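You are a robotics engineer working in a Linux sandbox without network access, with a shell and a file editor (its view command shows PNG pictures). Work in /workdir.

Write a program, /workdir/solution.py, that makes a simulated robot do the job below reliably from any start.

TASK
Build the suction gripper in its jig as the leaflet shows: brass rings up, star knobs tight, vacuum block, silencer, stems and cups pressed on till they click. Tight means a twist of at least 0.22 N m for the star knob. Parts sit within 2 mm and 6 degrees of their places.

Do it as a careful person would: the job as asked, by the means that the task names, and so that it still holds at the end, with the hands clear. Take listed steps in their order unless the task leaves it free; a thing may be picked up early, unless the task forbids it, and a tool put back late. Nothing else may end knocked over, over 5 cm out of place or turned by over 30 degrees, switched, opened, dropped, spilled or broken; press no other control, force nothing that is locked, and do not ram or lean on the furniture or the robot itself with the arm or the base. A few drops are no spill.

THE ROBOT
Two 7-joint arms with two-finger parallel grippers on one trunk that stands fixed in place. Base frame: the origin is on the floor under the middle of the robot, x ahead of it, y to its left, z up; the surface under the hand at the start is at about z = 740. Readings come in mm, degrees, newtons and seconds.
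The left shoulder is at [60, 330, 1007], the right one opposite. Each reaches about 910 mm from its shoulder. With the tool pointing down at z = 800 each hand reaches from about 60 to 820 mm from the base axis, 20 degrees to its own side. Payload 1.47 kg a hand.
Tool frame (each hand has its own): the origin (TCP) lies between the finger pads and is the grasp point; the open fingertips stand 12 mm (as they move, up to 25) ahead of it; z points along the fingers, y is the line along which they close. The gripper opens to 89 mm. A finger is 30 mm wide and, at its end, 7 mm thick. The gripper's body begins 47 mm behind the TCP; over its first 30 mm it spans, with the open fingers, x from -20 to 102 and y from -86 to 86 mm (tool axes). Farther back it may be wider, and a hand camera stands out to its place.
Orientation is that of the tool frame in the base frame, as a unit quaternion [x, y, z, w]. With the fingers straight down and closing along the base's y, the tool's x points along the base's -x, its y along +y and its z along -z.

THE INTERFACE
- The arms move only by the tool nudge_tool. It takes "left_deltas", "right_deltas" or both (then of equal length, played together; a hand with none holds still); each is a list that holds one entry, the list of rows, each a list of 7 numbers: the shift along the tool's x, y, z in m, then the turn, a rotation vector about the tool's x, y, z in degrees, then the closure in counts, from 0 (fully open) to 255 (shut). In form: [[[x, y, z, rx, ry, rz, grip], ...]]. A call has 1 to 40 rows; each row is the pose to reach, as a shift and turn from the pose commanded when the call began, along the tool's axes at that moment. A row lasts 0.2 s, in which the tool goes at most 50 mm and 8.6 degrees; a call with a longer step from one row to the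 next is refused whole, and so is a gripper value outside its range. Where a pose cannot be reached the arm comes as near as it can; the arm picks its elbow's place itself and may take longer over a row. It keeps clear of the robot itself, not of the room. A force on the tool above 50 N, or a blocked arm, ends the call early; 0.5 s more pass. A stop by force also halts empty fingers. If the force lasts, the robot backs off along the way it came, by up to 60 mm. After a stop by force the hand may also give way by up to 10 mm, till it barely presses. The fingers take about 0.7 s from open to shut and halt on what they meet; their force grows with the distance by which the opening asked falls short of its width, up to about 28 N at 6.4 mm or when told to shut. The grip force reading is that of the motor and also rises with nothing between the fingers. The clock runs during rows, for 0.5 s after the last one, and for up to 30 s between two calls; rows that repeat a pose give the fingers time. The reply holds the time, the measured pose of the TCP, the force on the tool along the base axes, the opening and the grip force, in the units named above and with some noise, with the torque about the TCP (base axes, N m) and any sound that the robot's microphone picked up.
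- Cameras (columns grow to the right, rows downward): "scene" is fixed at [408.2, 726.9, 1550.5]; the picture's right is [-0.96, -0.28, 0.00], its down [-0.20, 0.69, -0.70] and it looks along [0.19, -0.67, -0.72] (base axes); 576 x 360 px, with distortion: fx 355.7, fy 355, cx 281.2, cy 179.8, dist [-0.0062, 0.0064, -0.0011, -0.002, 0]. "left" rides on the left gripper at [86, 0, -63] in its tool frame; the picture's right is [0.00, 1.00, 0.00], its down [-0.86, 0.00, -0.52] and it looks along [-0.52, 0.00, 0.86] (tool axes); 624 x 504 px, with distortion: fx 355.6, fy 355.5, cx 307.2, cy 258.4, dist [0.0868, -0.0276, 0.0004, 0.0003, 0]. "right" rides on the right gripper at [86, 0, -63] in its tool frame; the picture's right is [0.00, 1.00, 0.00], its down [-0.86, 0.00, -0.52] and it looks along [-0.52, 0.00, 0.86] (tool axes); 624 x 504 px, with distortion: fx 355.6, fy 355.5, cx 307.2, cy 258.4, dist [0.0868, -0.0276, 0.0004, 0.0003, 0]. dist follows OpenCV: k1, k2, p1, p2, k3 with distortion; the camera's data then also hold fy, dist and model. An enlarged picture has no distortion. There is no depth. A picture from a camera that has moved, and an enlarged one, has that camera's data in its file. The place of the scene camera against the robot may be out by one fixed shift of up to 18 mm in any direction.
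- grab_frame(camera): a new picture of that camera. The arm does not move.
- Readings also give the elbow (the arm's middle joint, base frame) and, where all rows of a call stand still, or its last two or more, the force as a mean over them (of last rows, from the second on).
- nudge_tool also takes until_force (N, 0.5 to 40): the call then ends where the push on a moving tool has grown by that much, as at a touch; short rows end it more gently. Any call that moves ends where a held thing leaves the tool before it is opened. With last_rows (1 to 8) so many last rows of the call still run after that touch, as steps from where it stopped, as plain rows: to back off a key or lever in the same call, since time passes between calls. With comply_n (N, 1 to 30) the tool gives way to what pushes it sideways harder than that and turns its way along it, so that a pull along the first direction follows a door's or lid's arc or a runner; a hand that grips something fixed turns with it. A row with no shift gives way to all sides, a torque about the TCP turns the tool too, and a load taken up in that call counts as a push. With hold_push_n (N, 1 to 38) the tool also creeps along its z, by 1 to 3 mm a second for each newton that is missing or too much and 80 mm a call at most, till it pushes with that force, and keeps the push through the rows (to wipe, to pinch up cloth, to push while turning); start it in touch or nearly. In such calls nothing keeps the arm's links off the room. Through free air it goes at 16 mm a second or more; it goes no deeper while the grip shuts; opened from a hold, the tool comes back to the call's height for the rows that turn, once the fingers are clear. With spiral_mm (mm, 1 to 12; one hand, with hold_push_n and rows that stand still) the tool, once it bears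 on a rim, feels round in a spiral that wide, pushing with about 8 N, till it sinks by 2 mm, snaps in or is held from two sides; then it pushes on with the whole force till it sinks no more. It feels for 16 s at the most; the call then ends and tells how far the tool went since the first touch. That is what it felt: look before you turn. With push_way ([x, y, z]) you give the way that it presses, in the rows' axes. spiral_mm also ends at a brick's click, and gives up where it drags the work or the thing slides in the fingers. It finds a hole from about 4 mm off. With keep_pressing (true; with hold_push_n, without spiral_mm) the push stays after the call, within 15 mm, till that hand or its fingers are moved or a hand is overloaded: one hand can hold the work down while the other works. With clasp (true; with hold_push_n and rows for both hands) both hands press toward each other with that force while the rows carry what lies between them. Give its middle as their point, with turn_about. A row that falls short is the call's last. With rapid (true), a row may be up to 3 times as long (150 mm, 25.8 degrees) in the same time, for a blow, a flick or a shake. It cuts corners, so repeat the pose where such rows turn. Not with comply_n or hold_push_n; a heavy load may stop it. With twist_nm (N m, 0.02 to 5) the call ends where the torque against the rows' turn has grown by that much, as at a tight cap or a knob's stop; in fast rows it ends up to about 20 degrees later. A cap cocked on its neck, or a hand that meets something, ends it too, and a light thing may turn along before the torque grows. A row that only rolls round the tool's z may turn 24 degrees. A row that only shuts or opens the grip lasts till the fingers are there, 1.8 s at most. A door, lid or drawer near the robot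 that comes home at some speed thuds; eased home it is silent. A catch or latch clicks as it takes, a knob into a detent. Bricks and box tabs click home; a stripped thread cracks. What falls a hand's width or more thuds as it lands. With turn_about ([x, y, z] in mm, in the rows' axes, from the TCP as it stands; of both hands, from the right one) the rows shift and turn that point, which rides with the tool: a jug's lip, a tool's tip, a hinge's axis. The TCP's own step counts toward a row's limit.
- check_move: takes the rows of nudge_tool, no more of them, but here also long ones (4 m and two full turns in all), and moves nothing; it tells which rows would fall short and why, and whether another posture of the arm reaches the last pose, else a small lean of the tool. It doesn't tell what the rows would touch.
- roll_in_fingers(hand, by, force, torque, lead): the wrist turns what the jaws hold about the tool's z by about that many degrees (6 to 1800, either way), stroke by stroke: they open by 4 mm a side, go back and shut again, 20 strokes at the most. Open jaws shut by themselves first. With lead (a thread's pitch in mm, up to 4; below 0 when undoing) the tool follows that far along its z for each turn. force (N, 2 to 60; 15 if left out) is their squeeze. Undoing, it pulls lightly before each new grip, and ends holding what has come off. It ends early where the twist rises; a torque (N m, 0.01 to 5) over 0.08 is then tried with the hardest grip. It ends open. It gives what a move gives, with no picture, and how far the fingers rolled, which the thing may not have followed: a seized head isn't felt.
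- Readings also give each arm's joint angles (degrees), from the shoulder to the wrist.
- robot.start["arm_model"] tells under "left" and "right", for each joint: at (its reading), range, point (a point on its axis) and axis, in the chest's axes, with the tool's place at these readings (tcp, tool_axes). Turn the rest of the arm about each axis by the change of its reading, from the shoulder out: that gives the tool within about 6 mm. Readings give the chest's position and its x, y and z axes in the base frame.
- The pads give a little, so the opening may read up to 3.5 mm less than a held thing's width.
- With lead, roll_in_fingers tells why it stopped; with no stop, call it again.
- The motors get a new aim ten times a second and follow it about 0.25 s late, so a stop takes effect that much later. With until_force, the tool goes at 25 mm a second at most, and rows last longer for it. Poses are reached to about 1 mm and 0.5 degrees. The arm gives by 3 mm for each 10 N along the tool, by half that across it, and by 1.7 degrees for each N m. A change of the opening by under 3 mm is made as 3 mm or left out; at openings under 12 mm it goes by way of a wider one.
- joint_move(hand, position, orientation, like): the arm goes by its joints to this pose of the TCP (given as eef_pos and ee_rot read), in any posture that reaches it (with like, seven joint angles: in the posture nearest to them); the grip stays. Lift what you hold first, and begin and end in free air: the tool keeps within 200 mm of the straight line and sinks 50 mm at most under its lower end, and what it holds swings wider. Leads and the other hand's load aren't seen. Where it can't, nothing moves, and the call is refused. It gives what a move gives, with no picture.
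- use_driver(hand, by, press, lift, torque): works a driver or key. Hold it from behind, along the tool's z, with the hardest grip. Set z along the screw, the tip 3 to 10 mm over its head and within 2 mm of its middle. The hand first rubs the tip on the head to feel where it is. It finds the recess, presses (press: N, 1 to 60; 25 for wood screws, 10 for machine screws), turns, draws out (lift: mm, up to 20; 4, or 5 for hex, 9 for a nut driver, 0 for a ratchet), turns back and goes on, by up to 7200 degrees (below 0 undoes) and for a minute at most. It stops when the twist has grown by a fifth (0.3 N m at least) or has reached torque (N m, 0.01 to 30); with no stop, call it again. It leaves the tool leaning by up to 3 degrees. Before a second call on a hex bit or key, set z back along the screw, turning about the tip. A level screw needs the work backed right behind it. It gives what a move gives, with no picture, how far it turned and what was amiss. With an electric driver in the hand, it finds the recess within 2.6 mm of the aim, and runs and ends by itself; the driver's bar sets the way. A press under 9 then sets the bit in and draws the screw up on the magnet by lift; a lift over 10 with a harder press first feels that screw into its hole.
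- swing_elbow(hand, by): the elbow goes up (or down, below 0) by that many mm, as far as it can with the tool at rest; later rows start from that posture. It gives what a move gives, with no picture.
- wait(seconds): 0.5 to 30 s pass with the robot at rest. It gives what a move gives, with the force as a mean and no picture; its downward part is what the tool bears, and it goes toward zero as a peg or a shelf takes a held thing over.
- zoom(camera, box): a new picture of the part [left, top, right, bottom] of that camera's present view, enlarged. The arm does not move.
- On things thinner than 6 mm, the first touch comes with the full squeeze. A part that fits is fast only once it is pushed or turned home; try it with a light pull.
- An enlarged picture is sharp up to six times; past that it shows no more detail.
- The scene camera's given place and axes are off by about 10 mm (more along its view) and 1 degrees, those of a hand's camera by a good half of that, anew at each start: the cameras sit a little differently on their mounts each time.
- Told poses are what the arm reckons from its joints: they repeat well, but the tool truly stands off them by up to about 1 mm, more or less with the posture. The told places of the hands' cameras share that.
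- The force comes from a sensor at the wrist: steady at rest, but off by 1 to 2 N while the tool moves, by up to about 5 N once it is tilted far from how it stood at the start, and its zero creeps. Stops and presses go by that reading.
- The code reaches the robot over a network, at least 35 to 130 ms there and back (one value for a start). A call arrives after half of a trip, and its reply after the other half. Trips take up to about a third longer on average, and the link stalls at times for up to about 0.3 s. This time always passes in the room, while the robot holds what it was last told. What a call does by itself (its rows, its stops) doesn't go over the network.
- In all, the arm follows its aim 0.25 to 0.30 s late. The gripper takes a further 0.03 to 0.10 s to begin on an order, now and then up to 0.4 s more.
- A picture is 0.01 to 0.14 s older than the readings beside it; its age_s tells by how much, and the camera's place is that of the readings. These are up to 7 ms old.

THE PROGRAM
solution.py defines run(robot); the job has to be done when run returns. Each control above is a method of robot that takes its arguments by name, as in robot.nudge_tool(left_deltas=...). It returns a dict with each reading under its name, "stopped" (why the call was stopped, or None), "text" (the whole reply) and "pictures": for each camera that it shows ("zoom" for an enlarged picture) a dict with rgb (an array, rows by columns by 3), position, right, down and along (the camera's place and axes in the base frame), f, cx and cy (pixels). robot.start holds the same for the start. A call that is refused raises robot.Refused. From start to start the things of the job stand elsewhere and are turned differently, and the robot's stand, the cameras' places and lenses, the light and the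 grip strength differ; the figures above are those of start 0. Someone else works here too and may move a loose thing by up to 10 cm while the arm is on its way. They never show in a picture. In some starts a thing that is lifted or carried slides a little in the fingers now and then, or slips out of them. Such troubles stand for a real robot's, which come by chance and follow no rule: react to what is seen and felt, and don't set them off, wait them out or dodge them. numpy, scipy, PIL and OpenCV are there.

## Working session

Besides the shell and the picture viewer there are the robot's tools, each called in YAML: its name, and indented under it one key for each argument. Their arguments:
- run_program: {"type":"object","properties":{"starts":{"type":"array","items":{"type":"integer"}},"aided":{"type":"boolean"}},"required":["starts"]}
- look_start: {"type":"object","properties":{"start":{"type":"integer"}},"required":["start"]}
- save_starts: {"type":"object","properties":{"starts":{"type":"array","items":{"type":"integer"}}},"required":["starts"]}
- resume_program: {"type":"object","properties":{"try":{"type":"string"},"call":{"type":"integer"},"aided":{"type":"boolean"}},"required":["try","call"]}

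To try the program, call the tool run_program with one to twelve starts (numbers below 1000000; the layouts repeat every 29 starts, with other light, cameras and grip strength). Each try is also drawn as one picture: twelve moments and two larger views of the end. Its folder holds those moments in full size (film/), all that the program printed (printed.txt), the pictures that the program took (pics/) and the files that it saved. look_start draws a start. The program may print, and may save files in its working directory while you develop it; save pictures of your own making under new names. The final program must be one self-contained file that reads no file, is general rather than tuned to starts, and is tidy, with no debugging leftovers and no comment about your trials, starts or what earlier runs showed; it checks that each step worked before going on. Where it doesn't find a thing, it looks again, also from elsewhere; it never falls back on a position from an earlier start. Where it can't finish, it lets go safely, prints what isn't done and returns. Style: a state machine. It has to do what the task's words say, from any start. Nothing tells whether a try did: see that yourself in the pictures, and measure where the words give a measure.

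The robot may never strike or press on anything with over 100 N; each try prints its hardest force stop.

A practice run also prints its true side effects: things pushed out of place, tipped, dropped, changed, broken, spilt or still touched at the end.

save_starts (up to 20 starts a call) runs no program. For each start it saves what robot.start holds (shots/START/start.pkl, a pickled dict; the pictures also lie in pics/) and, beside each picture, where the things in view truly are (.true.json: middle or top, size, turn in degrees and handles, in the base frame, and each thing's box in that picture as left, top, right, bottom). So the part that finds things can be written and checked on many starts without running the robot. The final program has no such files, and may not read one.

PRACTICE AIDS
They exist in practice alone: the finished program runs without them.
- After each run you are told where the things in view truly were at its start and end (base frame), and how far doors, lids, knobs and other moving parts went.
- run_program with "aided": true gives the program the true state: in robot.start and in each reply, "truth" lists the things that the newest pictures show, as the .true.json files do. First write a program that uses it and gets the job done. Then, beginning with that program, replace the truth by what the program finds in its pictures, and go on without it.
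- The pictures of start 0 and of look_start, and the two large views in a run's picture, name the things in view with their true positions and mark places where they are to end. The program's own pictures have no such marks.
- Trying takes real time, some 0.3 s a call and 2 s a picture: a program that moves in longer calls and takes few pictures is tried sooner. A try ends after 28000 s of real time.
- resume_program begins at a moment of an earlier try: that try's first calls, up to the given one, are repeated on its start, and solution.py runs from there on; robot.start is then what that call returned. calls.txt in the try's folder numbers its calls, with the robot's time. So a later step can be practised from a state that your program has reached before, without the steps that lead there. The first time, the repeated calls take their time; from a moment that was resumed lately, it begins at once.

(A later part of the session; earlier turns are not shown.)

```bash
cd /workdir && cat src/f_plan.py
```

```text
# ------------------------------------------------------------------ planning

STANDOFF, LIFT = 70.0, 55.0
ROOMY, LINK_RADIUS = 7.0, 58.0
SWIVELS = np.array([0, 20, -15, 40])
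TILTS = (0, -10, 10, -20, 20, -32, 32, -45, 45)
RISES = ((0, 0, 0), (0, 0, 60), (60, 0, 0), (70, 0, 70), (150, 0, 150), (0, 200, 0), (70, 200, 70), (280, 0, 280),
         (150, 200, 150), (70, 350, 70), (280, 300, 280))
TRUNK = Thing(Kind('trunk', Shape([(-150, 125, -400, 400, 0, 330, 0)], grain=25.0)), shift(z=TABLE))


@dataclass(eq=False)
class Stop:
    """A tool pose at which the fingers go between `opening` and `width`, on a part `span` wide at `target`.

    The tool comes from `before` and goes on to `after`, with the elbow at `swivel` and at least `least` of room.
    """
    cost: float
    pose: np.ndarray
    before: np.ndarray
    after: np.ndarray
    width: float = 0.0
    span: float = 0.0
    target: np.ndarray = None
    opening: float = 0.0
    swivel: float = 0.0
    least: float = 0.0


@dataclass(eq=False)
class Carry:
    """A part's way from where it lies to its seat, or, with no seat, to a better spot."""
    hand: Hand
    part: Thing
    take: Stop
    leave: Stop
    seat: Seat = None

    @property
    def cost(self):
        return self.take.cost + self.leave.cost


def gaps(shape, pose, things, limit):
    """The gap between a shape at a pose and each thing that is near it, up to the limit."""
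    points, back = apply(pose, shape.skin), inv(pose)
    low, high = points.min(0) - limit, points.max(0) + limit
    for thing in things:
        if np.linalg.norm(np.clip(thing.centre, low, high) - thing.centre) < thing.shape.radius:
            theirs, ours = apply(thing.pose, thing.shape.skin), apply(inv(thing.pose), points)
            theirs = apply(back, theirs[within(theirs, low, high)])
            ours = ours[within(ours, thing.shape.bounds[0] - limit, thing.shape.bounds[1] + limit)]
            yield min(shape.distance(theirs).min(initial=limit), thing.shape.distance(ours).min(initial=limit))


def crowding(shape, pose, things, least):
    """What it costs that things are close to a shape at a pose; infinite if one is closer than `least`."""
    cost = 0.0
    for gap in gaps(shape, pose, things, ROOMY):
        if gap < least:
            return np.inf
        cost += (ROOMY - gap) ** 2 / 20
    return cost


def headroom(shape, pose):
    return apply(pose, shape.skin)[:, 2].min() - TABLE


def link_gap(side, joints, things):
    """The least gap between the forearm and the bench or the things on it."""
    _, elbow, wrist = arm_frames(side, joints)
    points = np.vstack([elbow, spaced(elbow, wrist, 50), wrist])
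    near = [t for t in things if t is not TRUNK and np.linalg.norm(points - t.centre, axis=1).min() < t.shape.radius + 90]
    distances = [t.shape.distance(apply(inv(t.pose), points)).min() for t in near]
    return min([points[:, 2].min() - TABLE, *distances]) - LINK_RADIUS


def reach(side, paths):
    """For each path of tool poses: the best swivel of the elbow, and what the strain costs (infinite: out of reach)."""
    costs = []
    for swivel in SWIVELS:
        joints, room = solve_arm(side, paths, swivel)
        room = room.reshape(paths.shape[:2]).min(1)
        smooth = np.abs(np.diff(joints.reshape(*paths.shape[:2], 7), axis=1)).max((1, 2), initial=0) < 50
        costs.append(np.where((room > 3) & smooth, np.maximum(20 - room, 0) / 10 + abs(swivel) / 100, np.inf))
    return SWIVELS[np.argmin(costs, axis=0)], np.min(costs, axis=0)


def pinches(part):
    """All the ways to set the fingers on a part."""
    axes_of, standing = part.pose[:3, :3], abs(part.pose[2, 2]) > 0.9
    for pinch in part.kind.pinches:
        centre = apply(part.pose, pinch.centre)
        if pinch.axis is not None:
            axes = [axes_of @ pinch.axis]
        elif standing:
            axes = [axes_of @ apply(turn(z=a), Y) for a in range(0, 180, 15)]
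        else:
            axes = [unit(np.cross(UP, axes_of[:, 2]))]
        width = min(pinch.width, part.kind.grip_opening + 4) if part.kind.grip_opening else pinch.width
        floor = max(centre[2] - pinch.depth - 6 * (not standing), TABLE + 1.5)
        for axis, sign, tilt in itertools.product([a for a in axes if abs(a[2]) < 0.3], SIDES, TILTS):
            pose = pointing(centre, axis * axis[2] - UP, np.cross(UP, sign * axis)) @ turn(y=tilt)
            for offset in (0, -6, 6, -12, 12):
                inset = (centre[2] + offset * pose[2, 0] - 15 * abs(pose[2, 0]) - floor) / -pose[2, 2]
                if inset + pinch.face > 3:
                    tool = pose @ shift(offset, 0, inset - fingertip(width))
                    cost = pinch.cost + abs(tilt) / 20 + abs(offset) / 15 + max(0, 6 - inset - pinch.face) / 3
                    yield Stop(cost, tool, tool @ shift(z=-STANDOFF), raised(tool, LIFT), width, pinch.width, part.pose)


def lifted(side, joints, height):
    """The posture near the given one that holds the tool higher."""
    if not height:
        return joints
    goal = raised(arm_frames(side, joints)[0], height)
    low, high = JOINT_LOW + [3, 3, 3, 41, 3, 3, 3], JOINT_HIGH - 3

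    def errors(angles):
        return np.r_[vector(inv(goal) @ arm_frames(side, angles)[0]) * [1, 1, 1, 2, 2, 2], 0.3 * (angles - joints)]

    return least_squares(errors, np.clip(joints, low + 0.1, high - 0.1), bounds=(low, high), xtol=1e-3).x


def best_of(options):
    """The cheapest (stop, hand); a parked hand counts as dearer."""
    return min(options, key=lambda option: option[0].cost + 0.6 * option[1].parked if option[0] else np.inf)


class Planner:
    """Chooses grasps, places and ways that the arms can reach without meeting anything."""

    def __init__(self, bench, hands):
        self.bench, self.hands = bench, hands
        self.failed = []

    def workable(self, hand, stops, things, check):
        """The stops that are in reach and pass the check, the cheapest first; check(stop) is the cost of its room."""
        if not stops:
            return
        swivels, strains = reach(hand.side, np.array([(s.before, s.pose, s.after) for s in stops]))
        poses = np.array([stop.pose for stop in stops])
        for pose in self.failed:
            strains += 2.0 * (np.abs((poses - pose)[:, :3] * [60, 60, 60, 1]).max((1, 2)) < 20)
        queue = sorted((stop.cost + strain, i, None) for i, (stop, strain) in enumerate(zip(stops, strains)) if strain < np.inf)
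        while queue:
            cost, i, checked = heapq.heappop(queue)
            if checked:
                yield replace(checked, cost=cost)
                continue
            stop = replace(stops[i], swivel=swivels[i])
            cost += check(stop)
            if cost < np.inf and link_gap(hand.side, solve_arm(hand.side, stop.pose, stop.swivel)[0][0], things) > 0:
                heapq.heappush(queue, (cost, i, stop))

    @staticmethod
    def finger_room(stop, part, things, least):
        """The cost of the room for the open and the shut fingers; sets how far they open."""
        shut = gripper_shape(round(stop.width))
        cost = crowding(shut, stop.pose, things, least) / 2 if headroom(shut, stop.pose) > 0.8 else np.inf
        if cost == np.inf:
            return cost
        options = []
        for spare, extra in ((12, 0.0), (6, 0.8)):
            fingers = gripper_shape(round(stop.span + spare))
            if crowding(fingers, stop.pose, [part], 0.3) < np.inf:
                options.append((crowding(fingers, stop.pose, things, least) / 2 + extra, stop.span + spare))
                if options[-1][0] < 0.8:
                    break
        extra, stop.opening = min(options, default=(np.inf, 0))
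        return cost + extra

    def takes(self, hand, part, things, least=1.0):
        """The workable ways for this hand to take the part."""
        def check(stop):
            cost = self.finger_room(stop, part, things, least)
            fingers, offset = gripper_shape(round(stop.opening)), inv(stop.pose) @ part.pose
            if cost == np.inf or any(crowding(fingers, stop.pose @ shift(z=-d), things, least) == np.inf for d in (30, STANDOFF)):
                return np.inf
            for after in (stop.after, stop.before):
                way = [shift(*(after - stop.pose)[:3, 3] * k) @ stop.pose for k in (0.3, 0.6, 1)]
                if all(crowding(fingers, p, things, least - 1) + crowding(part.shape, p @ offset, things, -1.5) < np.inf for p in way):
                    stop.after, stop.least = after, least
                    return cost
            return np.inf

        return self.workable(hand, list(pinches(part)), things, check)

    def still_free(self, take, pose, part):
        """Whether the fingers have room at a grasp that has been moved to the pose."""
        fingers, things = gripper_shape(round(take.opening)), self.bench.things(part)
        return min(gaps(fingers, pose, things, 1.0), default=1.0) >= take.least - 0.7

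    def leaves(self, hand, kind, take, targets, things, seated):
        """The workable ways to leave a part, held as in `take`, at one of the (cost, pose) targets."""
        def check(stop):
            part = Thing(kind, stop.target)
            cost = self.finger_room(stop, part, things, 0.3)
            fingers = gripper_shape(round(stop.opening))
            if cost == np.inf or any(crowding(fingers, raised(stop.pose, h), things, 0.3) == np.inf for h in (15, 40)):
                return np.inf
            return cost + (0 if seated else crowding(kind.shape, stop.target, things, 5.0))

        grip = inv(take.target) @ take.pose
        spins = [turn(z=a) for a in range(0, 360, 180 if kind.keyed else 15)]
        stops = []
        for (cost, target), spin in itertools.product(targets, spins):
            pose = target @ spin @ grip
            if abs(pose[2, 1]) < 0.2 and pose[2, 2] < (0.25 if seated else -0.5):
                above = raised(pose, LIFT + kind.entry * seated)
                stops.append(Stop(cost, pose, above, above, take.width, take.span, target @ spin))
        return self.workable(hand, stops, things, check)

    def direct(self, part, seat, things, bound=np.inf, least=1.0):
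        """The cheapest carry that brings the part straight to its seat, if one costs less than the bound."""
        best, target = None, raised(self.bench.place_of(seat), part.kind.proud)
        for hand in self.by_distance(part.centre):
            for count, take in enumerate(self.takes(hand, part, things, least)):
                if take.cost >= bound or (best and count > 12):
                    break
                leave = next(self.leaves(hand, part.kind, take, [(0.0, target)], things, True), None)
                if leave and take.cost + leave.cost < bound:
                    best = Carry(hand, part, take, leave, seat)
                    bound = best.cost - 0.2
        return best

    def free_spots(self, part, near):
        """Ways to lay the part on the mat, away from other things and close to a point, as (cost, pose)."""
        bench, kind = self.bench, part.kind
        points = grid(*(np.arange(low, high, 30) for low, high in zip(bench.mat[0] + 60, bench.mat[1] - 30)), [TABLE])
        room = np.min([t.shape.distance(apply(inv(t.pose), points + height * UP))
                       for t in bench.things(part) + bench.future for height in (5, 55)], axis=0)
        costs = np.maximum(min(kind.shape.radius, 60) + 45 - room, 0) / 10 + np.linalg.norm((points - near)[:, :2], axis=1) / 120
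        targets = []
        for _ in range(10):
            i = costs.argmin()
            targets += [(costs[i] + rank, shift(*points[i, :2]) @ turn(z=yaw) @ resting(rest, kind.shape, TABLE))
                        for rank, rest in enumerate(kind.rests[:2]) if rest[2, 2] > -0.9 for yaw in range(0, 360, 30)]
            costs[np.linalg.norm(points - points[i], axis=1) < 80] = np.inf
        return targets

    def transfer(self, part, seat=None, least=1.0):
        """A carry that lays the part on a free spot, from where it can go to the seat if one is given."""
        things = self.bench.things(part) + [TRUNK]
        targets = self.free_spots(part, self.bench.place_of(seat)[:3, 3] if seat else part.centre)
        useless = []
        for hand in self.by_distance(part.centre):
            for take in self.takes(hand, part, things, least):
                for leave in itertools.islice(self.leaves(hand, part.kind, take, targets, things, False), 60):
                    moved = Thing(part.kind, leave.target)
                    if any(np.linalg.norm(moved.centre - point) < 10 for point in useless):
                        continue
                    if seat is None or self.direct(moved, seat, things):
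                        return Carry(hand, part, take, leave)
                    useless.append(moved.centre)
                if len(useless) >= 6:
                    return None
        return None

    def unloading(self, hand):
        """A carry that lays down the part that the hand holds."""
        part = Thing(hand.held.kind, hand.pose @ hand.held.offset)
        take = Stop(0.0, hand.pose, hand.pose, hand.pose, hand.opening, hand.opening + 4, part.pose)
        leaves = self.leaves(hand, part.kind, take, self.free_spots(part, part.centre), self.bench.things() + [TRUNK], False)
        return next((Carry(hand, part, take, leave) for leave in leaves), None)

    def by_distance(self, point):
        return sorted(self.hands, key=lambda hand: np.linalg.norm(SHOULDER[hand.side] - point))

    def next_carry(self, seat):
        """The carry that brings the seat's filling on: a direct one, a transfer, or one that clears the way."""
        bench = self.bench
        parts = sorted((p for p in bench.loose if p.kind is seat.kind),
                       key=lambda p: np.linalg.norm(p.centre - bench.place_of(seat)[:3, 3]))
        for least in (1.0, -1.5):
            best = None
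            for part in parts:
                bound = best.cost - 0.5 if best else np.inf
                best = self.direct(part, seat, bench.things(part) + [TRUNK], bound, least) or best
            blockers = [other for part in parts for other in bench.loose
                        if other is not part and next(gaps(part.shape, part.pose, [other], 45), 45) < 45]
            options = itertools.chain([best], (self.transfer(part, seat, least) for part in parts),
                                      (self.transfer(other, None, least) for other in blockers))
            carry = next(filter(None, options), None)
            if carry:
                return carry
        return None

    def clearing(self):
        """A carry for a part that could no longer be taken once the gripper is built over it."""
        bench, future = self.bench, self.bench.future
        for part in bench.loose:
            things = bench.things(part) + [TRUNK]
            column = apply(part.pose, part.shape.skin) * [1, 1, 0] + (TABLE + 56) * UP
            if part.kind is not ARM and any(t.shape.distance(apply(inv(t.pose), column)).min() < 45 for t in future):
                hand = self.by_distance(part.centre)[0]
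                if next(self.takes(hand, part, things + future), Stop(np.inf, *[None] * 3)).cost > 2.5:
                    carry = self.transfer(part)
                    if carry:
                        return carry
        return None

    def from_above(self, point, width, part):
        """The best hand and pose for bringing the fingertips, `width` apart, straight down on a point of a part."""
        things, fingers = self.bench.things(part) + [TRUNK], gripper_shape(round(width))
        options = []
        for hand in self.hands:
            outward, stops = unit((point - SHOULDER[hand.side]) * [1, 1, 0]), []
            for lean, roll in itertools.product((0,) if part.kind is KNOB else (0, 3, 6, 10), range(0, 360, 15)):
                pose = pointing(point, np.radians(lean) * outward - UP, outward) @ turn(z=roll) @ shift(z=-fingertip(width))
                stops.append(Stop(lean / 3, pose, raised(pose, 42), raised(pose, 42)))
            stop = next(self.workable(hand, stops, things, lambda s: crowding(fingers, s.pose, things, 1.0)), None)
            options.append((stop, hand))
        return best_of(options)

    def viewpoint(self, point, distance, used=()):
        """The best hand and pose for a picture of a point, from a direction unlike the used ones."""
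        things, fingers, stops = self.bench.things() + [TRUNK], gripper_shape(89), []
        for slant, azimuth in [(0, 0), *itertools.product((18, 36), range(0, 360, 45))]:
            way = apply(turn(z=azimuth) @ turn(y=slant), UP)
            cost = slant / 30 + sum(3 * max(0, 1 - angle_between(way, other) / 30) for other in used)
            cost += 3 * any(t.hides(point[None], point + distance * way)[0] for t in things)
            for roll in range(0, 360, 45):
                pose = pointing(point + distance * way, -way, apply(turn(z=roll), X)) @ inv(MOUNT)
                stops.append(Stop(cost, pose, pose, pose))

        def check(stop):
            return 0.0 if min(gaps(fingers, stop.pose, things, 40), default=40) > 30 else np.inf

        return best_of([(next(self.workable(hand, stops, things, check), None), hand) for hand in self.hands])

    def route(self, hand, goal):
        """The postures through which the arm gets to the goal posture without meeting anything."""
        things = self.bench.things() + [Thing(Kind('hand', gripper_shape(89)), h.pose) for h in self.hands if h is not hand]
        bodies = [(gripper_shape(round(hand.opening)), UPRIGHT)]
        if hand.held:
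            bodies.append((hand.held.kind.shape, hand.held.offset))

        def room(joints):
            tool = arm_frames(hand.side, joints)[0]
            return min(20, link_gap(hand.side, joints, things) + 15, *(
                gap for shape, offset in bodies
                for gap in (headroom(shape, tool @ offset) - 10, *gaps(shape, tool @ offset, things, 20))))

        def clear(a, b):
            steps = spaced(0, 1, 3 / max(np.abs(b - a).max(), 1))
            return all(room(a + (b - a) * k) > margin for k in steps)

        margin = min(room(hand.joints), room(goal)) - 4
        for first, middle, last in RISES:
            start, end = lifted(hand.side, hand.joints, first), lifted(hand.side, goal, last)
            vias = [start] * bool(first) + [lifted(hand.side, (start + end) / 2, middle)] * bool(middle) + [end] * bool(last)
            if all(clear(a, b) for a, b in zip([hand.joints, *vias], [*vias, goal])):
                return [*vias, goal]
        raise Setback('no free way for the arm')
```

```bash
cd /workdir && cat src/d_arm.py src/e_bench.py
```

```text
# ------------------------------------------------------------------ arms

SHOULDER = {'left': np.array([60.0, 330.0, 1007.0]), 'right': np.array([60.0, -330.0, 1007.0])}
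SPIN = {'left': -1, 'right': 1}
LINKS = np.array([(0, 0, 0), (0, 0, 0), (0, 0, 0), (52.5, 0, 293), (-77.5, 0, 342.5), (0, 0, 0), (-76, 0, 97)])
FLANGE = shift(z=149.8) @ turn(z=180)
JOINT_LOW = np.array([-175, -116, -175, -3, -175, -95, -175])
JOINT_HIGH = np.array([175, 118, 175, 181, 175, 178, 175])
FULL_OPENING = 88.9
STEP_DOWN, STEP_LOAD, BRACE_FROM = 1.8, 2.0, 12.0


def solve_arm(side, poses, swivel=0.0):
    """Joint angles for tool poses, with the elbow swung outward by `swivel`, and the room left to the limits."""
    poses = np.asarray(poses).reshape(-1, 4, 4)
    shoulder, spin, z = SHOULDER[side], SPIN[side], poses[:, :3, 2]
    upper, lower = np.linalg.norm(LINKS[3]), np.linalg.norm(LINKS[4])
    base = poses[:, :3, 3] - (LINKS[6, 2] + FLANGE[2, 3]) * z
    wrist = base - 38 * unit(base - shoulder)
    for _ in range(14):
        reach, line, before = np.linalg.norm(wrist - shoulder, axis=1), unit(wrist - shoulder), wrist
        span = np.clip(reach, 60, upper + lower - 0.01)
        above = unit(UP - line * line[:, 2:])
        bend = above * np.cos(np.radians(swivel)) - spin * np.cross(above, line) * np.sin(np.radians(swivel))
        along = (upper ** 2 - lower ** 2 + span ** 2) / (2 * span)
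        elbow = shoulder + line * along[:, None] + bend * np.sqrt(np.maximum(upper ** 2 - along ** 2, 0))[:, None]
        axis4, way = np.cross(bend, line), unit(wrist - elbow)
        axis5 = (way * LINKS[4, 2] - np.cross(axis4, way) * LINKS[4, 0]) / lower
        axis6 = unit(np.cross(axis5, z))
        offset = np.cross(axis6, z)
        wrist = base - LINKS[6, 0] * offset
    way = unit(elbow - shoulder)
    axis3 = (way * LINKS[3, 2] - np.cross(axis4, way) * LINKS[3, 0]) / upper
    lean = np.where(dot(axis3, line * [1, 1, 0]) > 0, 1, -1)
    azimuth = np.arctan2(lean * axis3[:, 1], lean * axis3[:, 0])
    axis2 = np.c_[-np.sin(azimuth), np.cos(azimuth), 0 * azimuth]

    def angle(a, b, axis):
        return np.degrees(np.arctan2(dot(np.cross(a, b), axis), dot(a, b)))

    joints = np.c_[spin * np.degrees(azimuth), angle(UP, axis3, axis2), spin * angle(axis2, axis4, axis3),
                   (angle(axis3, axis5, axis4) + 90) % 360 - 90, spin * angle(axis4, axis6, axis5),
                   angle(axis5, z, axis6), spin * angle(offset, -poses[:, :3, 0], z)]
    room = np.minimum(joints - JOINT_LOW, JOINT_HIGH - joints).min(1)
    room = np.minimum.reduce([room, (648 - reach) / 1.5, (reach - 205) / 2, joints[:, 5] - 5])
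    return joints, np.where(np.linalg.norm(wrist - before, axis=1) < 0.5, room, -1)


def arm_frames(side, joints):
    """The tool's pose, the elbow and the wrist at these joint angles."""
    pose, origins = shift(*SHOULDER[side]), []
    for i, (link, angle) in enumerate(zip(LINKS, joints)):
        pose = pose @ shift(*link) @ (turn(y=angle) if i % 2 else turn(z=SPIN[side] * angle))
        origins.append(pose[:3, 3])
    return pose @ FLANGE, origins[3], origins[5]


def pointing(position, way, camera_side):
    """The tool pose with the fingers along `way` and the camera toward `camera_side`."""
    z = unit(way)
    y = unit(np.cross(z, camera_side))
    pose = shift(*position)
    pose[:3, :3] = np.array([np.cross(y, z), y, z]).T
    return pose


def raised(pose, height):
    return shift(z=height) @ pose


class Setback(Exception):
    """A step did not go as planned."""


class Dropped(Setback):
    """The held part is no longer between the fingers."""


@dataclass
class Held:
    """A part between the fingers, at `offset` in the tool frame."""
    kind: Kind
    offset: np.ndarray
    least_opening: float


class Hand:
    """One arm: its readings, the pose that it was last told to reach, and its camera."""

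    def __init__(self, robot, side):
        self.robot, self.side = robot, side
        self.camera = Camera()
        self.bias = np.zeros(3)
        self.closure = 0.0
        self.held = None
        self.parked = False
        self.clicked = False
        self.read(robot.start)
        self.first_view = self.view_of(robot.start['pictures'][side])

    def read(self, reply, expected=None):
        """Take in a reply; `expected` is where the call should have brought the tool."""
        side = self.side
        self.pose = shift(*(np.array(reply[side + '_eef_pos']) + self.bias))
        self.pose[:3, :3] = Rotation.from_quat(reply[side + '_ee_rot']).as_matrix()
        self.joints = np.array(reply[side + '_joint angles'])
        self.force = np.array(reply[side + '_force'])
        self.opening = reply[side + '_opening']
        self.stopped = reply['stopped'] or ''
        self.text = reply['text']
        self.clicked |= any(line.startswith('heard') and ('snap' in line or 'click' in line) for line in self.text.splitlines())
        miss = None if expected is None or self.stopped else vector(inv(expected) @ self.pose)
        if miss is None or np.linalg.norm(miss) > 2.5:
            self.aim = self.pose.copy()
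        else:
            self.aim = expected @ small(0.25 * miss)

    def check_hold(self):
        if self.held and (self.opening < self.held.least_opening or 'left the tool' in self.stopped):
            raise Dropped('a part slipped out of the fingers')

    def follow(self, poses, **options):
        """Run the tool through poses that lie one row apart; says whether it got to the end."""
        for start in range(0, len(poses), 40):
            chunk, back = poses[start:start + 40], inv(self.aim)
            rows = [[*(vector(back @ pose) * [1e-3, 1e-3, 1e-3, 1, 1, 1]).tolist(), self.closure] for pose in chunk]
            self.read(self.robot.nudge_tool(**{self.side + '_deltas': [rows]}, **options), chunk[-1])
            self.check_hold()
            if self.stopped:
                return False
        return True

    def glide(self, goal, speed=150.0, **options):
        """Move in a straight line, at so many mm a second."""
        way = vector(inv(self.aim) @ goal)
        count = int(max(1, np.ceil(np.linalg.norm(way[:3]) / (0.2 * speed)), np.ceil(np.linalg.norm(way[3:]) / 8)))
        return self.follow([self.aim @ small(way * min(i / count, 1)) for i in range(1, count + 2)], **options)

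    def step(self, x=0.0, y=0.0, z=0.0, **options):
        """Shift the tool's aim along the base's axes."""
        return self.glide(shift(x, y, z) @ self.aim, **options)

    def bear_down(self, unloaded, force, travel, brace=np.zeros(2)):
        """Push down in small steps till something clicks or the force or the travel is reached, then unload.

        Under load the arm swings away from its shoulder, so each step draws it back; past BRACE_FROM
        the tool also pushes sideways, by `brace` for each further newton.
        """
        self.clicked, start, steps = False, self.pose[:3, 3].copy(), []
        back = 0.5 * unit((SHOULDER[self.side] - start)[:2])
        for _ in range(40):
            load, gone = self.force - unloaded, self.pose[:3, 3] - start
            if self.clicked or load[2] > force or -gone[2] > travel or np.hypot(*gone[:2]) > 4:
                break
            excess = load[:2] + brace * max(load[2] + STEP_LOAD - BRACE_FROM, 0)
            steps.append([*np.clip(0.2 * excess, -1.5, 1.5) + back * (load[2] > 1), -STEP_DOWN])
            if not self.follow([shift(*steps[-1]) @ self.aim] * 3):
                break
        loaded = steps[::-1][:max(0, round((self.force - unloaded)[2] / STEP_LOAD))]
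        self.follow([shift(*-way) @ self.aim for way in np.cumsum(loaded, axis=0)])

    def jump(self, goal, joints):
        """Move by the joints, into the given posture."""
        try:
            reply = self.robot.joint_move(hand=self.side, position=(goal[:3, 3] - self.bias).tolist(), like=joints.tolist(),
                                          orientation=Rotation.from_matrix(goal[:3, :3]).as_quat().tolist())
        except self.robot.Refused:
            return False
        self.read(reply, goal)
        self.check_hold()
        return not self.stopped

    def aim_fingers(self, opening):
        """Set the opening that the next rows ask for."""
        self.closure = float(np.clip(255 * (1 - opening / FULL_OPENING), 0, 255))

    def move_fingers(self, opening):
        self.aim_fingers(opening)
        self.follow([self.aim] * 2)

    def view_of(self, picture):
        view = View(picture, self.camera, self.opening)
        change = view.tool[:3, 3] - self.pose[:3, 3]
        if np.linalg.norm(change) < 4:
            self.bias += change
            self.pose, self.aim = shift(*change) @ self.pose, shift(*change) @ self.aim
        if view.wide:
            self.camera.learn_colour(view.rgb)
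        return view

    def look(self):
        return self.view_of(self.robot.grab_frame(camera=self.side)['pictures'][self.side])

    def zoom(self, view, point, size):
        """An enlarged picture, `size` mm high, of a point that the view shows."""
        local = apply(inv(view.pose), point)
        frame = np.array(view.rgb.shape[1::-1])
        half = np.clip(size / 2 * view.focal[0] / local[2], frame[1] / 12, frame[1] / 2 - 1) * frame / frame[1]
        middle = np.clip(view.pixels(local), half, frame - half)
        box = [int(edge) for edge in (*(middle - half), *(middle + half))]
        return self.view_of(self.robot.zoom(camera=self.side, box=box)['pictures']['zoom'])

    def study(self, point, size):
        """A whole picture and an enlarged one of the point."""
        wide = self.look()
        return [wide, self.zoom(wide, point, size)]


# ------------------------------------------------------------------ the bench

FAINT, LIKELY, CERTAIN = 0.2, 0.45, 0.6
PARTS = {BEAM: 1, KNOB: 2, BLOCK: 1, CUP: 4, ARM: 2, STEM: 4, SILENCER: 1}


@dataclass(eq=False)
class Seat:
    """A place in the finished gripper, in the jig's frame, and the part that has been put there."""
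    kind: Kind
    pose: np.ndarray
    parent: object = None
    part: Thing = None
    fastened: bool = False
    done: bool = False
    reviewed: bool = False
    tries: int = 0


def leaflet_steps():
    """The seats in the leaflet's order; the far rings come first, as the hand reaches past the near ones."""
    beam = Seat(BEAM, shift(z=14) @ turn(z=90))
    arms = {s: Seat(ARM, shift(0, 85 * s, 50), beam) for s in SIDES}
    knobs = [Seat(KNOB, shift(0, 85 * s, 62), beam) for s in SIDES]
    block = Seat(BLOCK, shift(z=50) @ turn(z=90), beam)
    stems = [Seat(STEM, shift(x, 85 * s, 50.5), arms[s]) for x in (70, -70) for s in SIDES]
    cups = [Seat(CUP, raised(stem.pose, 40.5), stem) for stem in stems]
    return [beam, *arms.values(), *knobs, block, Seat(SILENCER, shift(z=64), block), *stems, *cups]


class Bench:
    """What is known about the things on the bench."""

    def __init__(self):
        self.jig = None
        self.seats = leaflet_steps()
        self.fixtures, self.loose = [], []
        self.mat = None

    @property
    def built(self):
        return [seat.part for seat in self.seats if seat.part]

    @property
    def future(self):
        """The parts as they will stand in the seats that are still empty."""
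        return [Thing(seat.kind, self.place_of(seat)) for seat in self.seats if not seat.part]

    def things(self, *without):
        return [t for t in (*self.built[::-1], self.jig, *self.loose, *self.fixtures) if t and t not in without]

    def place_of(self, seat):
        """Where the seat is, given how the part under it has come to stand."""
        pose = self.jig.pose @ seat.pose
        if seat.parent and seat.parent.part:
            move = seat.parent.part.pose @ inv(self.jig.pose @ seat.parent.pose)
            pose[:2, 3] = apply(move, pose[:3, 3])[:2]
        return pose

    def brace_for(self, seat):
        """The sideways push, for each newton down, that keeps a push beyond the arms' rests from tipping the work."""
        x, height = seat.pose[0, 3], seat.pose[2, 3] + seat.kind.top - 50
        return self.jig.pose[:2, 0] * (np.clip(x, -47, 47) - x) / height

    def missing(self, kind):
        return PARTS[kind] - sum(t.kind is kind for t in self.built + self.loose)

    def holds(self, points):
        """Which points lie over the part of the bench where things can be."""
        return within(points[:, :2], self.mat[0] - (20, 140), self.mat[1] + (170, 140))

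    def map_out(self, views):
        """Find the mat, and the things that stand around the jig."""
        cells = []
        for view in views:
            level = view.level(400, 4.0)
            green = cv2.erode((level.colours & MAT > 0).astype(np.uint8), np.ones((7, 7))) > 0
            cells.append(np.rint(spots(view, level, green, TABLE)[:, :2] / 10))
        self.mat = 10 * np.percentile(np.unique(np.vstack(cells), axis=0), (1.5, 98.5), axis=0) + [[-18], [18]]
        self.fixtures = []
        for kind, middle, extent, turns, grain in ((RACK, (50, -270), (60, 60), 6, 2.0), (BIN, (320, -450), (70, 70), 8, 3.0),
                                                   (LEAFLET, (220, 0), (130, 260), 18, 4.0)):
            yaws = heading(self.jig.pose[:, 0]) + np.arange(-turns, turns + 1, 2)
            thing = sweep_region(kind, views, apply(self.jig.pose, (*middle, 0)), extent, yaws, grain)
            thing.pose = fit([thing], views, (5, 5, 0.01, 0.01, 0.01, 2), 1.5 * grain, self.things()) @ thing.pose
            self.fixtures.append(thing)

    def confirm(self, views, point, reach):
        """Fit the loose parts near the point anew where the pictures show them well; forget those that are gone."""
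        for part in [p for p in self.loose if np.linalg.norm(p.centre - point) < reach + p.shape.radius]:
            others = self.things(part)
            if max(visible_edges(view, part, others)[2] for view in views) > 0.6:
                seen = locate(part, views, others)
                if seen.quality > LIKELY:
                    part.pose, part.quality = seen.pose, seen.quality
                else:
                    self.loose.remove(part)

    def on_plate(self, points):
        return within(apply(inv(self.jig.pose), points)[:, :2], (-61, -129), (61, 129))

    def is_new(self, thing):
        return self.missing(thing.kind) > 0 and not any(overlap(thing, t) for t in self.things())

    def find(self, views):
        """Search the pictures for the parts that lie on the bench in their usual way."""
        for kind in PARTS:
            tries = self.missing(kind) + (8 if kind is STEM else 4)
            found = search(kind, kind.rests[0], views, self.things(), self.holds, TABLE, tries)
            for thing in sorted(found, key=lambda t: -t.quality):
                if thing.quality > LIKELY and self.is_new(thing):
                    self.loose.append(thing)

    def suspects(self, kind, views, tries):
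        """Where the pictures may show a part, however it lies on the bench or on the jig's plate; the likeliest first."""
        found = [thing for rest in kind.rests for allowed, support in ((self.holds, TABLE), (self.on_plate, TABLE + 10))
                 for thing in search(kind, rest, views, self.things(), allowed, support, tries)]
        return sorted((t for t in found if t.quality > FAINT and self.is_new(t)), key=lambda t: -t.quality)
```

```bash
cd /workdir && cat src/b_models.py tmp/hook.py
```

```text
# ------------------------------------------------------------------ the things, in mm

SIDES = (-1, 1)
METAL = GREY | DARK


def lathe(profile, colour, ribs=(), bores=()):
    """A turned part from its (z, radius) profile."""
    cones = [(0, 0, z0, r0, z1, r1, colour) for (z0, r0), (z1, r1) in zip(profile, profile[1:]) if z1 > z0]
    return Shape(cones=cones, rings=[(0, 0, z, r) for z, r in [*profile, *ribs]], bores=bores, step=1.0, grain=3.0)


def jig_shape():
    boxes = [(-61, 61, -129, 129, 0, 10, METAL), (-20, 20, -25, 25, 10, 14, BLUE)]
    lines = rectangle(-60.8, 60.8, -129, 129, 10) + rectangle(-19.7, 19.7, -25, 25, 26)
    lines += wireframe(-26.9, 26.9, -33.9, 33.9, 10, 26)
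    for s in SIDES:
        y = 85 * s
        boxes += [(19.7 * s, 26.9 * s, -33.9, 33.9, 10, 26, BLUE), (-20, 20, 25 * s, 33.9 * s, 10, 26, BLUE),
                  (-9.9, 9.9, y - 9.9, y + 9.9, 10, 30, BLUE)]
        lines += wireframe(-9.9, 9.9, y - 9.9, y + 9.9, 10, 30)
        for x0, x1 in ((37.1, 46.9), (-37.1, -46.9)):
            boxes.append((x0, x1, y - 18.8, y + 18.8, 10, 49.8, BLUE))
            lines += rectangle(x0, x1, y - 18.8, y + 18.8, 10) + uprights(x0, x1, y - 18.8, y + 18.8, 10, 56)
            lines += [((x, y - 13.3, 49.8), (x, y + 13.3, 49.8)) for x in (x0, x1)]
            for k in SIDES:
                boxes.append((x0, x1, y + 13.3 * k, y + 18.8 * k, 49.8, 56, BLUE))
                lines += [((x0, y + k * side, z), (x1, y + k * side, z)) for side, z in ((18.8, 56), (13.3, 49.8))]
    return Shape(boxes, lines=lines, step=3.0)


def rack_shape():
    boxes = [(-16.5, 16.5, -88, 88, 0, 14, CREAM), (-9, 9, -103, 103, 0, 3, 0)]
    rings = [(0, y, 14, 6.5) for y in (-36, 0, 36, 72)] + [(0, -68, 14, 5)]
    return Shape(boxes, lines=rectangle(-16.5, 16.5, -88, 88, 14), rings=rings, step=3.0)


def bin_shape():
    lines = [((-114, -70, 0), (-114, 70, 0)), ((-120, -61, 80), (-120, 61, 80))]
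    for s in SIDES:
        lines += [((-114, 70 * s, 0), (-118, 75 * s, 125)), ((-118, 75 * s, 125), (-60, 75 * s, 125))]
    return Shape([(-120, 117, -75, 75, 0, 125, YELLOW)], lines=lines, step=5.0, grain=10.0, see_through=True)


def leaflet_shape():
    """The leaflet on its stand; the origin is the middle of its lower edge."""
    def face(y, s):
        return 0.5 * s, y, 0.866 * s

    heights = (0, 6, 14, 24, 40, 60, 85, 115, 150, 190, 230, 265)
    boxes = [(0.577 * z0 - 1, 193, -211, 211, z0, z1, 0) for z0, z1 in zip(heights, heights[1:])]
    lines = [(face(y, 3), face(y, 188)) for y in (-210, -201, 0, 201, 210)]
    lines += [(face(y, 99), face(y, 188)) for y in (-100, 100)]
    lines += [(face(-201, s), face(201, s)) for s in (2, 11, 98, 187)]
    return Shape(boxes, lines=lines, step=8.0, grain=12.0, see_through=True)


def beam_shape():
    bar, foot = (-114.8, 114.8, -12.6, 12.6, 15.7, 35.8), (-24.4, 24.4, -17.9, 17.9, 0, 15.7)
    pegs = [(x * s, r, z) for s in SIDES for x, r, z in ((85, 3.85, 58), (15, 2.9, 42))]
    return Shape([(*bar, METAL), (*foot, ORANGE)], cones=[(x, 0, 35.8, r, z - 1, r, METAL) for x, r, z in pegs],
                 lines=wireframe(*bar) + wireframe(*foot), rings=[(x, 0, z, r - 0.85) for x, r, z in pegs])


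def arm_shape():
    bar = (-85, 85, -12.5, 12.5, 0.3, 11.7)
    rings = [(70 * s, 0, 12, r) for s in SIDES for r in (7.3, 11)] + [(0, 0, 12, 5.3)]
    shape = Shape([(*bar, METAL)], lines=wireframe(*bar), rings=rings, step=1.5)
    ringed = (shape.skin[:, 2] > 11.6) & (np.hypot(np.abs(shape.skin[:, 0]) - 70, shape.skin[:, 1]) < 13)
    shape.colours[ringed] = 0
    brass = np.vstack([circle(70 * s, 0, 12, 9.2, 1.0)[0] for s in SIDES])
    shape.skin, shape.colours = np.vstack([shape.skin, brass]), np.r_[shape.colours, np.full(len(brass), YELLOW | CREAM)]
    return shape


def knob_shape():
    t = np.radians(np.arange(0, 360, 5))
    r = 17.8 + 1.3 * np.cos(6 * t)
    lines = [line for z, inset in ((8.4, 0), (21.3, 0), (22, 0.7))
             for line in loop(np.c_[(r - inset) * np.cos(t), (r - inset) * np.sin(t), z + 0 * t])]
    lobes = [(13.6 * np.cos(a), 13.6 * np.sin(a), 8.4, 5.3, 21.4, 5.3, ORANGE) for a in t[::12]]
    return Shape(cones=[(0, 0, 0, 8.9, 8.4, 8.9, ORANGE)], cores=[(0, 0, 8.4, 16.3, 21.4, 16.3, ORANGE), *lobes],
                 lines=lines, rings=[(0, 0, 21.5, 4.35), (0, 0, 0, 4.7), (0, 0, 0, 8.9)])


def block_shape():
    body = (-24, 24, -12.95, 12.95, 0.15, 23.85)
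    rings = [(0, 0, 23.9, 5), (-15, 0, 0, 4), (15, 0, 0, 4)]
    return Shape([(*body, BLUE), (-30, 30, -4, 4, 10, 18, YELLOW)], lines=wireframe(*body), rings=rings, step=1.2)


@lru_cache(None)
def gripper_shape(opening):
    """Fingers, body, camera and wrist in the tool frame, at a whole number of mm of opening."""
    half, tip = opening / 2, fingertip(opening)
    knuckle = np.interp(opening, (0, 19, 44, 89), (54, 61, 72, 86))
    boxes = [(-24, 24, -51, 51, -100, -42, 0), (-36, 36, -51, 51, -150, -100, 0), (-57, -24, -30, 30, -120, -78, 0),
             (20, 100, -20, 20, -130, -80, 0), (70, 96, -14, 14, -104, -65, 0), (70, 108, -14, 14, -104, -80, 0)]
    for s in SIDES:
        boxes += [(-15, 15, half * s, (half + 7) * s, tip - 13, tip, 0),
                  (-15, 15, half * s, (half + 12) * s, tip - 38, tip - 13, 0),
                  (-17, 17, half * s, (half + 26) * s, tip - 56, tip - 36, 0),
                  (-19, 19, min(half, 25) * s, knuckle * s, -95, tip - 52, 0)]
    return Shape(boxes, cores=[(0, 0, -295, 46, -150, 44, 0)], grain=12.0)


def fingertip(opening):
    """How far the fingertips stand ahead of the TCP."""
    return float(np.interp(opening, (0, 19, 44, 68, 89), (24.5, 25, 23.5, 19, 12)))


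@dataclass
class Pinch:
    """A way to take a part: the pads close on `centre` along `axis` (None: any diameter), `width` apart.

    The fingers go down to `depth` below the centre; the face that they press on reaches `face` above it.
    """
    centre: tuple
    axis: tuple
    width: float
    depth: float
    face: float = 0.0
    cost: float = 0.0


@dataclass(eq=False)
class Kind:
    """A kind of thing, which looks the same every `period` degrees about its z (0: it is round).

    Its middle lies within `key_reach` of something of the colour `key`. `rests` are the ways it can lie,
    the handiest first. It enters its seat by `entry`, and stands `proud` of it until it is fastened;
    for that the fingertips come down to the height `top`, `work_opening` apart.
    """
    name: str
    shape: Shape
    period: float = 360.0
    key: int = 0
    key_reach: float = 0.0
    rests: tuple = ()
    pinches: tuple = ()
    entry: float = 0.0
    proud: float = 0.0
    top: float = 0.0
    work_opening: float = 0.0
    grip_opening: float = 0.0

    @property
    def keyed(self):
        """Whether its turn matters in its seat."""
        return self.period == 180


X, Y, Z = np.eye(3)
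UPRIGHT = np.eye(4)


def lying(height, angle, spin=0.0):
    return shift(z=height) @ turn(y=angle) @ turn(z=spin)


JIG = Kind('jig', jig_shape(), 180, BLUE)
RACK = Kind('rack', rack_shape())
BIN = Kind('bin', bin_shape())
LEAFLET = Kind('leaflet', leaflet_shape())
BEAM = Kind('main beam', beam_shape(), 180, ORANGE, 20, (UPRIGHT,),
            tuple(Pinch((x, 0, 26), Y, 25, 9, 10, abs(x) / 25) for x in (0, -25, 25, -50, 50)), entry=12, top=90)
ARM = Kind('cross arm', arm_shape(), 180, METAL, 6, (UPRIGHT,),
           tuple(Pinch((x, 0, 6), Y, 25, 4, 6, abs(x) / 30) for x in (0, -18, 18, -40, 40, -66, 66)), entry=22, top=50)
KNOB = Kind('star knob', knob_shape(), 60, ORANGE, 6, (UPRIGHT, lying(19, 90), lying(5.2, 36), lying(22, 180)),
            (Pinch((0, 0, 15), None, 38, 7, 6), Pinch((0, 0, 11), Z, 22, 7, 6, 1.0)),
            entry=10.3, proud=7.3, top=9.5, work_opening=52)
BLOCK = Kind('vacuum block', block_shape(), 180, BLUE, 6, (UPRIGHT, lying(13, 90, 90), lying(24, 180)),
             (*(Pinch((x, 0, 12), Y, 26, 8, 10, abs(x) / 20) for x in (0, -12, 12)), Pinch((0, 0, 14), X, 60, 10, 0, 1.5)),
             entry=6, proud=1, top=24, work_opening=14)
SILENCER = Kind('silencer', lathe([(0, 2.5), (1.5, 4), (10, 4), (10, 8), (36.4, 8), (38, 6.4)], GREY),
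                0, GREY, 0, (lying(8, 90), lying(38, 180)),
                (Pinch((0, 0, 27), None, 16, 6.5, 2), Pinch((0, 0, 33), None, 16, 6.5, 2, 0.3),
                 Pinch((0, 0, 17), None, 16, 6.5, 2, 0.3), Pinch((0, 0, 19), Z, 38, 6.5, 0, 1.0)), entry=10, proud=1.5, top=38)
STEM = Kind('cup stem', lathe([(0, 4.8), (1.2, 6), (11.5, 6), (11.5, 9), (17.5, 9), (17.5, 6.8), (36.5, 6.8), (36.5, 8),
                               (40.5, 8), (40.5, 3.5), (47.9, 3.5), (49, 2.4)], 0,
                              ribs=[(z, 6.8) for z in (20.5, 22.5, 26.5, 28.5, 32.5, 34.5)]),
            0, 0, 0, (lying(9.6, 92.4),),
            (Pinch((0, 0, 15), None, 18, 7.5), Pinch((0, 0, 38.5), None, 16, 6.5, 0, 2.0),
             Pinch((0, 0, 24.5), Z, 49, 7, 0, 1.0)), entry=11.5, proud=1.5, top=49)
CUP = Kind('suction cup', lathe([(0, 9), (9, 9), (12, 12.5), (15, 9.7), (22, 14.9)], RED,
                                ribs=[(22, 13.9)], bores=[(0, 0, 15.8, 3.6)]),
           0, RED, 4, (UPRIGHT, lying(8.8, 75), lying(22, 180)), (Pinch((0, 0, 20), None, 30, 10),),
           entry=8.5, proud=1.5, top=22, work_opening=10, grip_opening=19)


# ---- development hooks (not part of the final program)
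import pickle as _pk, time as _tm, sys as _sys, resource as _rs, traceback as _tb
np.set_printoptions(suppress=True,precision=1,linewidth=220)
_LOG=open('log.txt','w'); _N=[0]; _T0=_tm.time(); _NOW=[0]; _TRUTH=[[]]; _B=[None]; _PEAK=[0]; _CALLS=[0]
def log(*a): print(*a,file=_LOG,flush=True)
def _dump(B): return dict(mat=B.mat,things=[(t.kind.name,t.pose,t.quality) for t in B.things() if t not in B.built],seats=[(None if s.part is None else s.part.pose,s.fastened,s.done) for s in B.seats])
_vo=Hand.view_of
def _view_of(self,p):
    v=_vo(self,p); v.number=_N[0]
    ok,enc=cv2.imencode('.png',p['rgb'],[cv2.IMWRITE_PNG_COMPRESSION,2])
    _pk.dump(dict(pic={k:x for k,x in p.items() if k!='rgb'},enc=enc,side=self.side,opening=self.opening,pose=self.pose,bias=self.bias.copy(),corr=self.camera.correction,mat=self.camera.mat,joints=self.joints,
        held=None if not self.held else (self.held.kind.name,self.held.offset),bench=None if _B[0] is None else _dump(_B[0].bench),truth=_TRUTH[0]),open(f'v{_N[0]:03d}.pkl','wb'))
    log('      view',_N[0],self.side,'zoom' if 'dist' not in p else ''); _N[0]+=1
    return v
Hand.view_of=_view_of
_rd=Hand.read
def _read(self,r,expected=None):
    _rd(self,r,expected); _NOW[0]=r['time_s']; _PEAK[0]=max(_PEAK[0],self.force[2])
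    fr=_sys._getframe(1); names=[]
    while fr and len(names)<5:
        names.append(fr.f_code.co_name); fr=fr.f_back
    extra=[l for l in r['text'].split('\n') if not l.startswith(('time_s','left','right','chest','truth','stops so far'))]
    extra=' '.join(extra).replace("; the commanded pose now lies on the row's line, as far along as the tool got",'').replace('the force on the tool changed by as much as was asked','TOUCH')
    e='' if expected is None else f'err {(self.pose-expected)[:3,3]}'
    log('   ',r['time_s'],f'#{_CALLS[0]}',self.side[0],[n for n in names if n not in('follow','glide','step','jump')][0],self.pose[:3,3],e,'F',self.force,'op',self.opening,'J',self.joints.round().astype(int),extra)
Hand.read=_read
def _near(kind,p):
    T=[t for t in _TRUTH[0] if t['name']==kind.name]
    if not T: return ''
    t=min(T,key=lambda t:np.linalg.norm(np.array(t['centre'])-p))
    return f"truth d {np.array(t['centre'])-p} tilt {t['tilt']}"
def _desc(c):
    t,l=c.take,c.leave
    return f"{c.part.kind.name} {c.hand.side[0]} at {c.part.centre.round()} q {c.part.quality:.2f} tilt {angle_between(t.pose[:3,2],-UP):.0f} w {t.span:.0f}/{t.opening:.0f} sw {t.swivel} cost {t.cost:.1f} least {t.least} -> {'seat' if c.seat else 'SPOT'} {l.target[:3,3].round()} tilt {angle_between(l.pose[:3,2],-UP):.0f} op {l.opening:.0f} sw {l.swivel} cost {l.cost:.1f}"
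def _wrap_state(name):
    f=getattr(Builder,name)
    def g(self):
        _B[0]=self; c0=_tm.process_time()
        log(f'STATE {name} t={_NOW[0]} call {_CALLS[0]} real={_tm.time()-_T0:.0f} cpu={c0:.0f} rss={_rs.getrusage(0).ru_maxrss//1024}',_desc(self.carry) if name=='pick' else repr(self.trouble) if name=='recover' else '')
        _pk.dump(dict(bench=_dump(self.bench),cams={h.side:(h.camera.correction,h.camera.mat,h.bias,h.parked) for h in self.hands}),open(f's{_CALLS[0]:04d}_{name}.pkl','wb')) if name in('choose','search') else None
        try: r=f(self)
        except (Setback,self.robot.Refused) as e: log('SETBACK',repr(e)); raise
        except Exception: log('CRASH',_tb.format_exc()); raise
        if name in('survey','search'): log('  FOUND',{k.name:self.bench.missing(k) for k in PARTS if self.bench.missing(k)},' '.join(f'{t.kind.name[-4:]}:{t.quality:.2f}' for t in self.bench.things()))
        if _CALLS[0]>CAP: log('CAPPED'); return State.FINISH
        if STOP and STOP(self,name,r): _pk.dump(_dump(self.bench),open('bench.pkl','wb')); return State.FINISH
        return r
    setattr(Builder,name,g)
for _s in State: _wrap_state(_s.name.lower())
_rh=Builder.regard_held
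def _regard(self,hand,views):
    o=hand.held.offset; k=hand.held.kind
    try: _rh(self,hand,views)
    finally:
        n=hand.held.offset; t=Thing(k,views[0].tool@n)
        log('  HELD',k.name,'shift',apply(n,k.shape.centre)-apply(o,k.shape.centre),'turn',vector(n@inv(o))[3:],'q %.2f'%judge(t,views[1])[0],_near(k,t.centre))
Builder.regard_held=_regard
_rg=Builder.register
def _register(self,views,hiders=()):
    d=_rg(self,views,hiders); J=self.bench.jig.pose
    log('  DRIFT',vector(inv(J)@d@J).round(2).tolist(),'q %.2f'%judge(self.bench.jig,views[0],self.bench.things(self.bench.jig)+list(hiders))[0],'beam',vector(inv(J@self.bench.seats[0].pose)@self.bench.seats[0].part.pose) if self.bench.seats[0].part else '')
    return d
Builder.register=_register
_mf=misfit
def misfit(pose,place,kind):
    r=_mf(pose,place,kind); log('  MISFIT',kind.name,np.array(r)); return r
_se=seated
def seated(*a):
    r=_se(*a); log('  SEATED q %.2f'%r.quality,_near(r.kind,r.centre)); return r
_cf=Bench.confirm
def _confirm(self,views,point,reach):
    b=[(t,t.centre) for t in self.loose]; _cf(self,views,point,reach)
    log('  CONFIRM',' | '.join(f"{t.kind.name} {'GONE' if t not in self.loose else ''} q {t.quality:.2f} moved {np.linalg.norm(t.centre-c):.1f} {_near(t.kind,t.centre)}" for t,c in b if t not in self.loose or np.linalg.norm(t.centre-c)>0))
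Bench.confirm=_confirm
class _Robot:
    def __init__(s,r): s._r=r
    def __getattr__(s,n):
        a=getattr(s._r,n)
        if n in('start','Refused'): return a
        def f(**k):
            _CALLS[0]+=1
            try: r=a(**k)
            except s._r.Refused as e: log('    REFUSED',n,str(e)[:300]); raise
            t=r.get('truth')
            if t: _TRUTH[0]=t if isinstance(t,list) else t['things']
            return r
        return f
_si=Builder.sinks_in
def _sinks(hand,goal,depth):
    k=hand.held.kind.name; r=_si(hand,goal,depth); log('  SINK',k,r,'h %.1f'%(hand.pose-goal)[2,3] if r else '',(hand.pose-goal)[:2,3]); return r
Builder.sinks_in=staticmethod(_sinks)
_bd=Hand.bear_down
def _bear(self,u,force,*a):
    n=_CALLS[0]; _PEAK[0]=0; _bd(self,u,force,*a); log('  BEAR limit',force,'peak %.0f'%(_PEAK[0]-u[2]),'calls',_CALLS[0]-n,'clicked',self.clicked)
Hand.bear_down=_bear
CAP=1000
STOP=None
def run(robot):
    Builder(_Robot(robot)).run()
```

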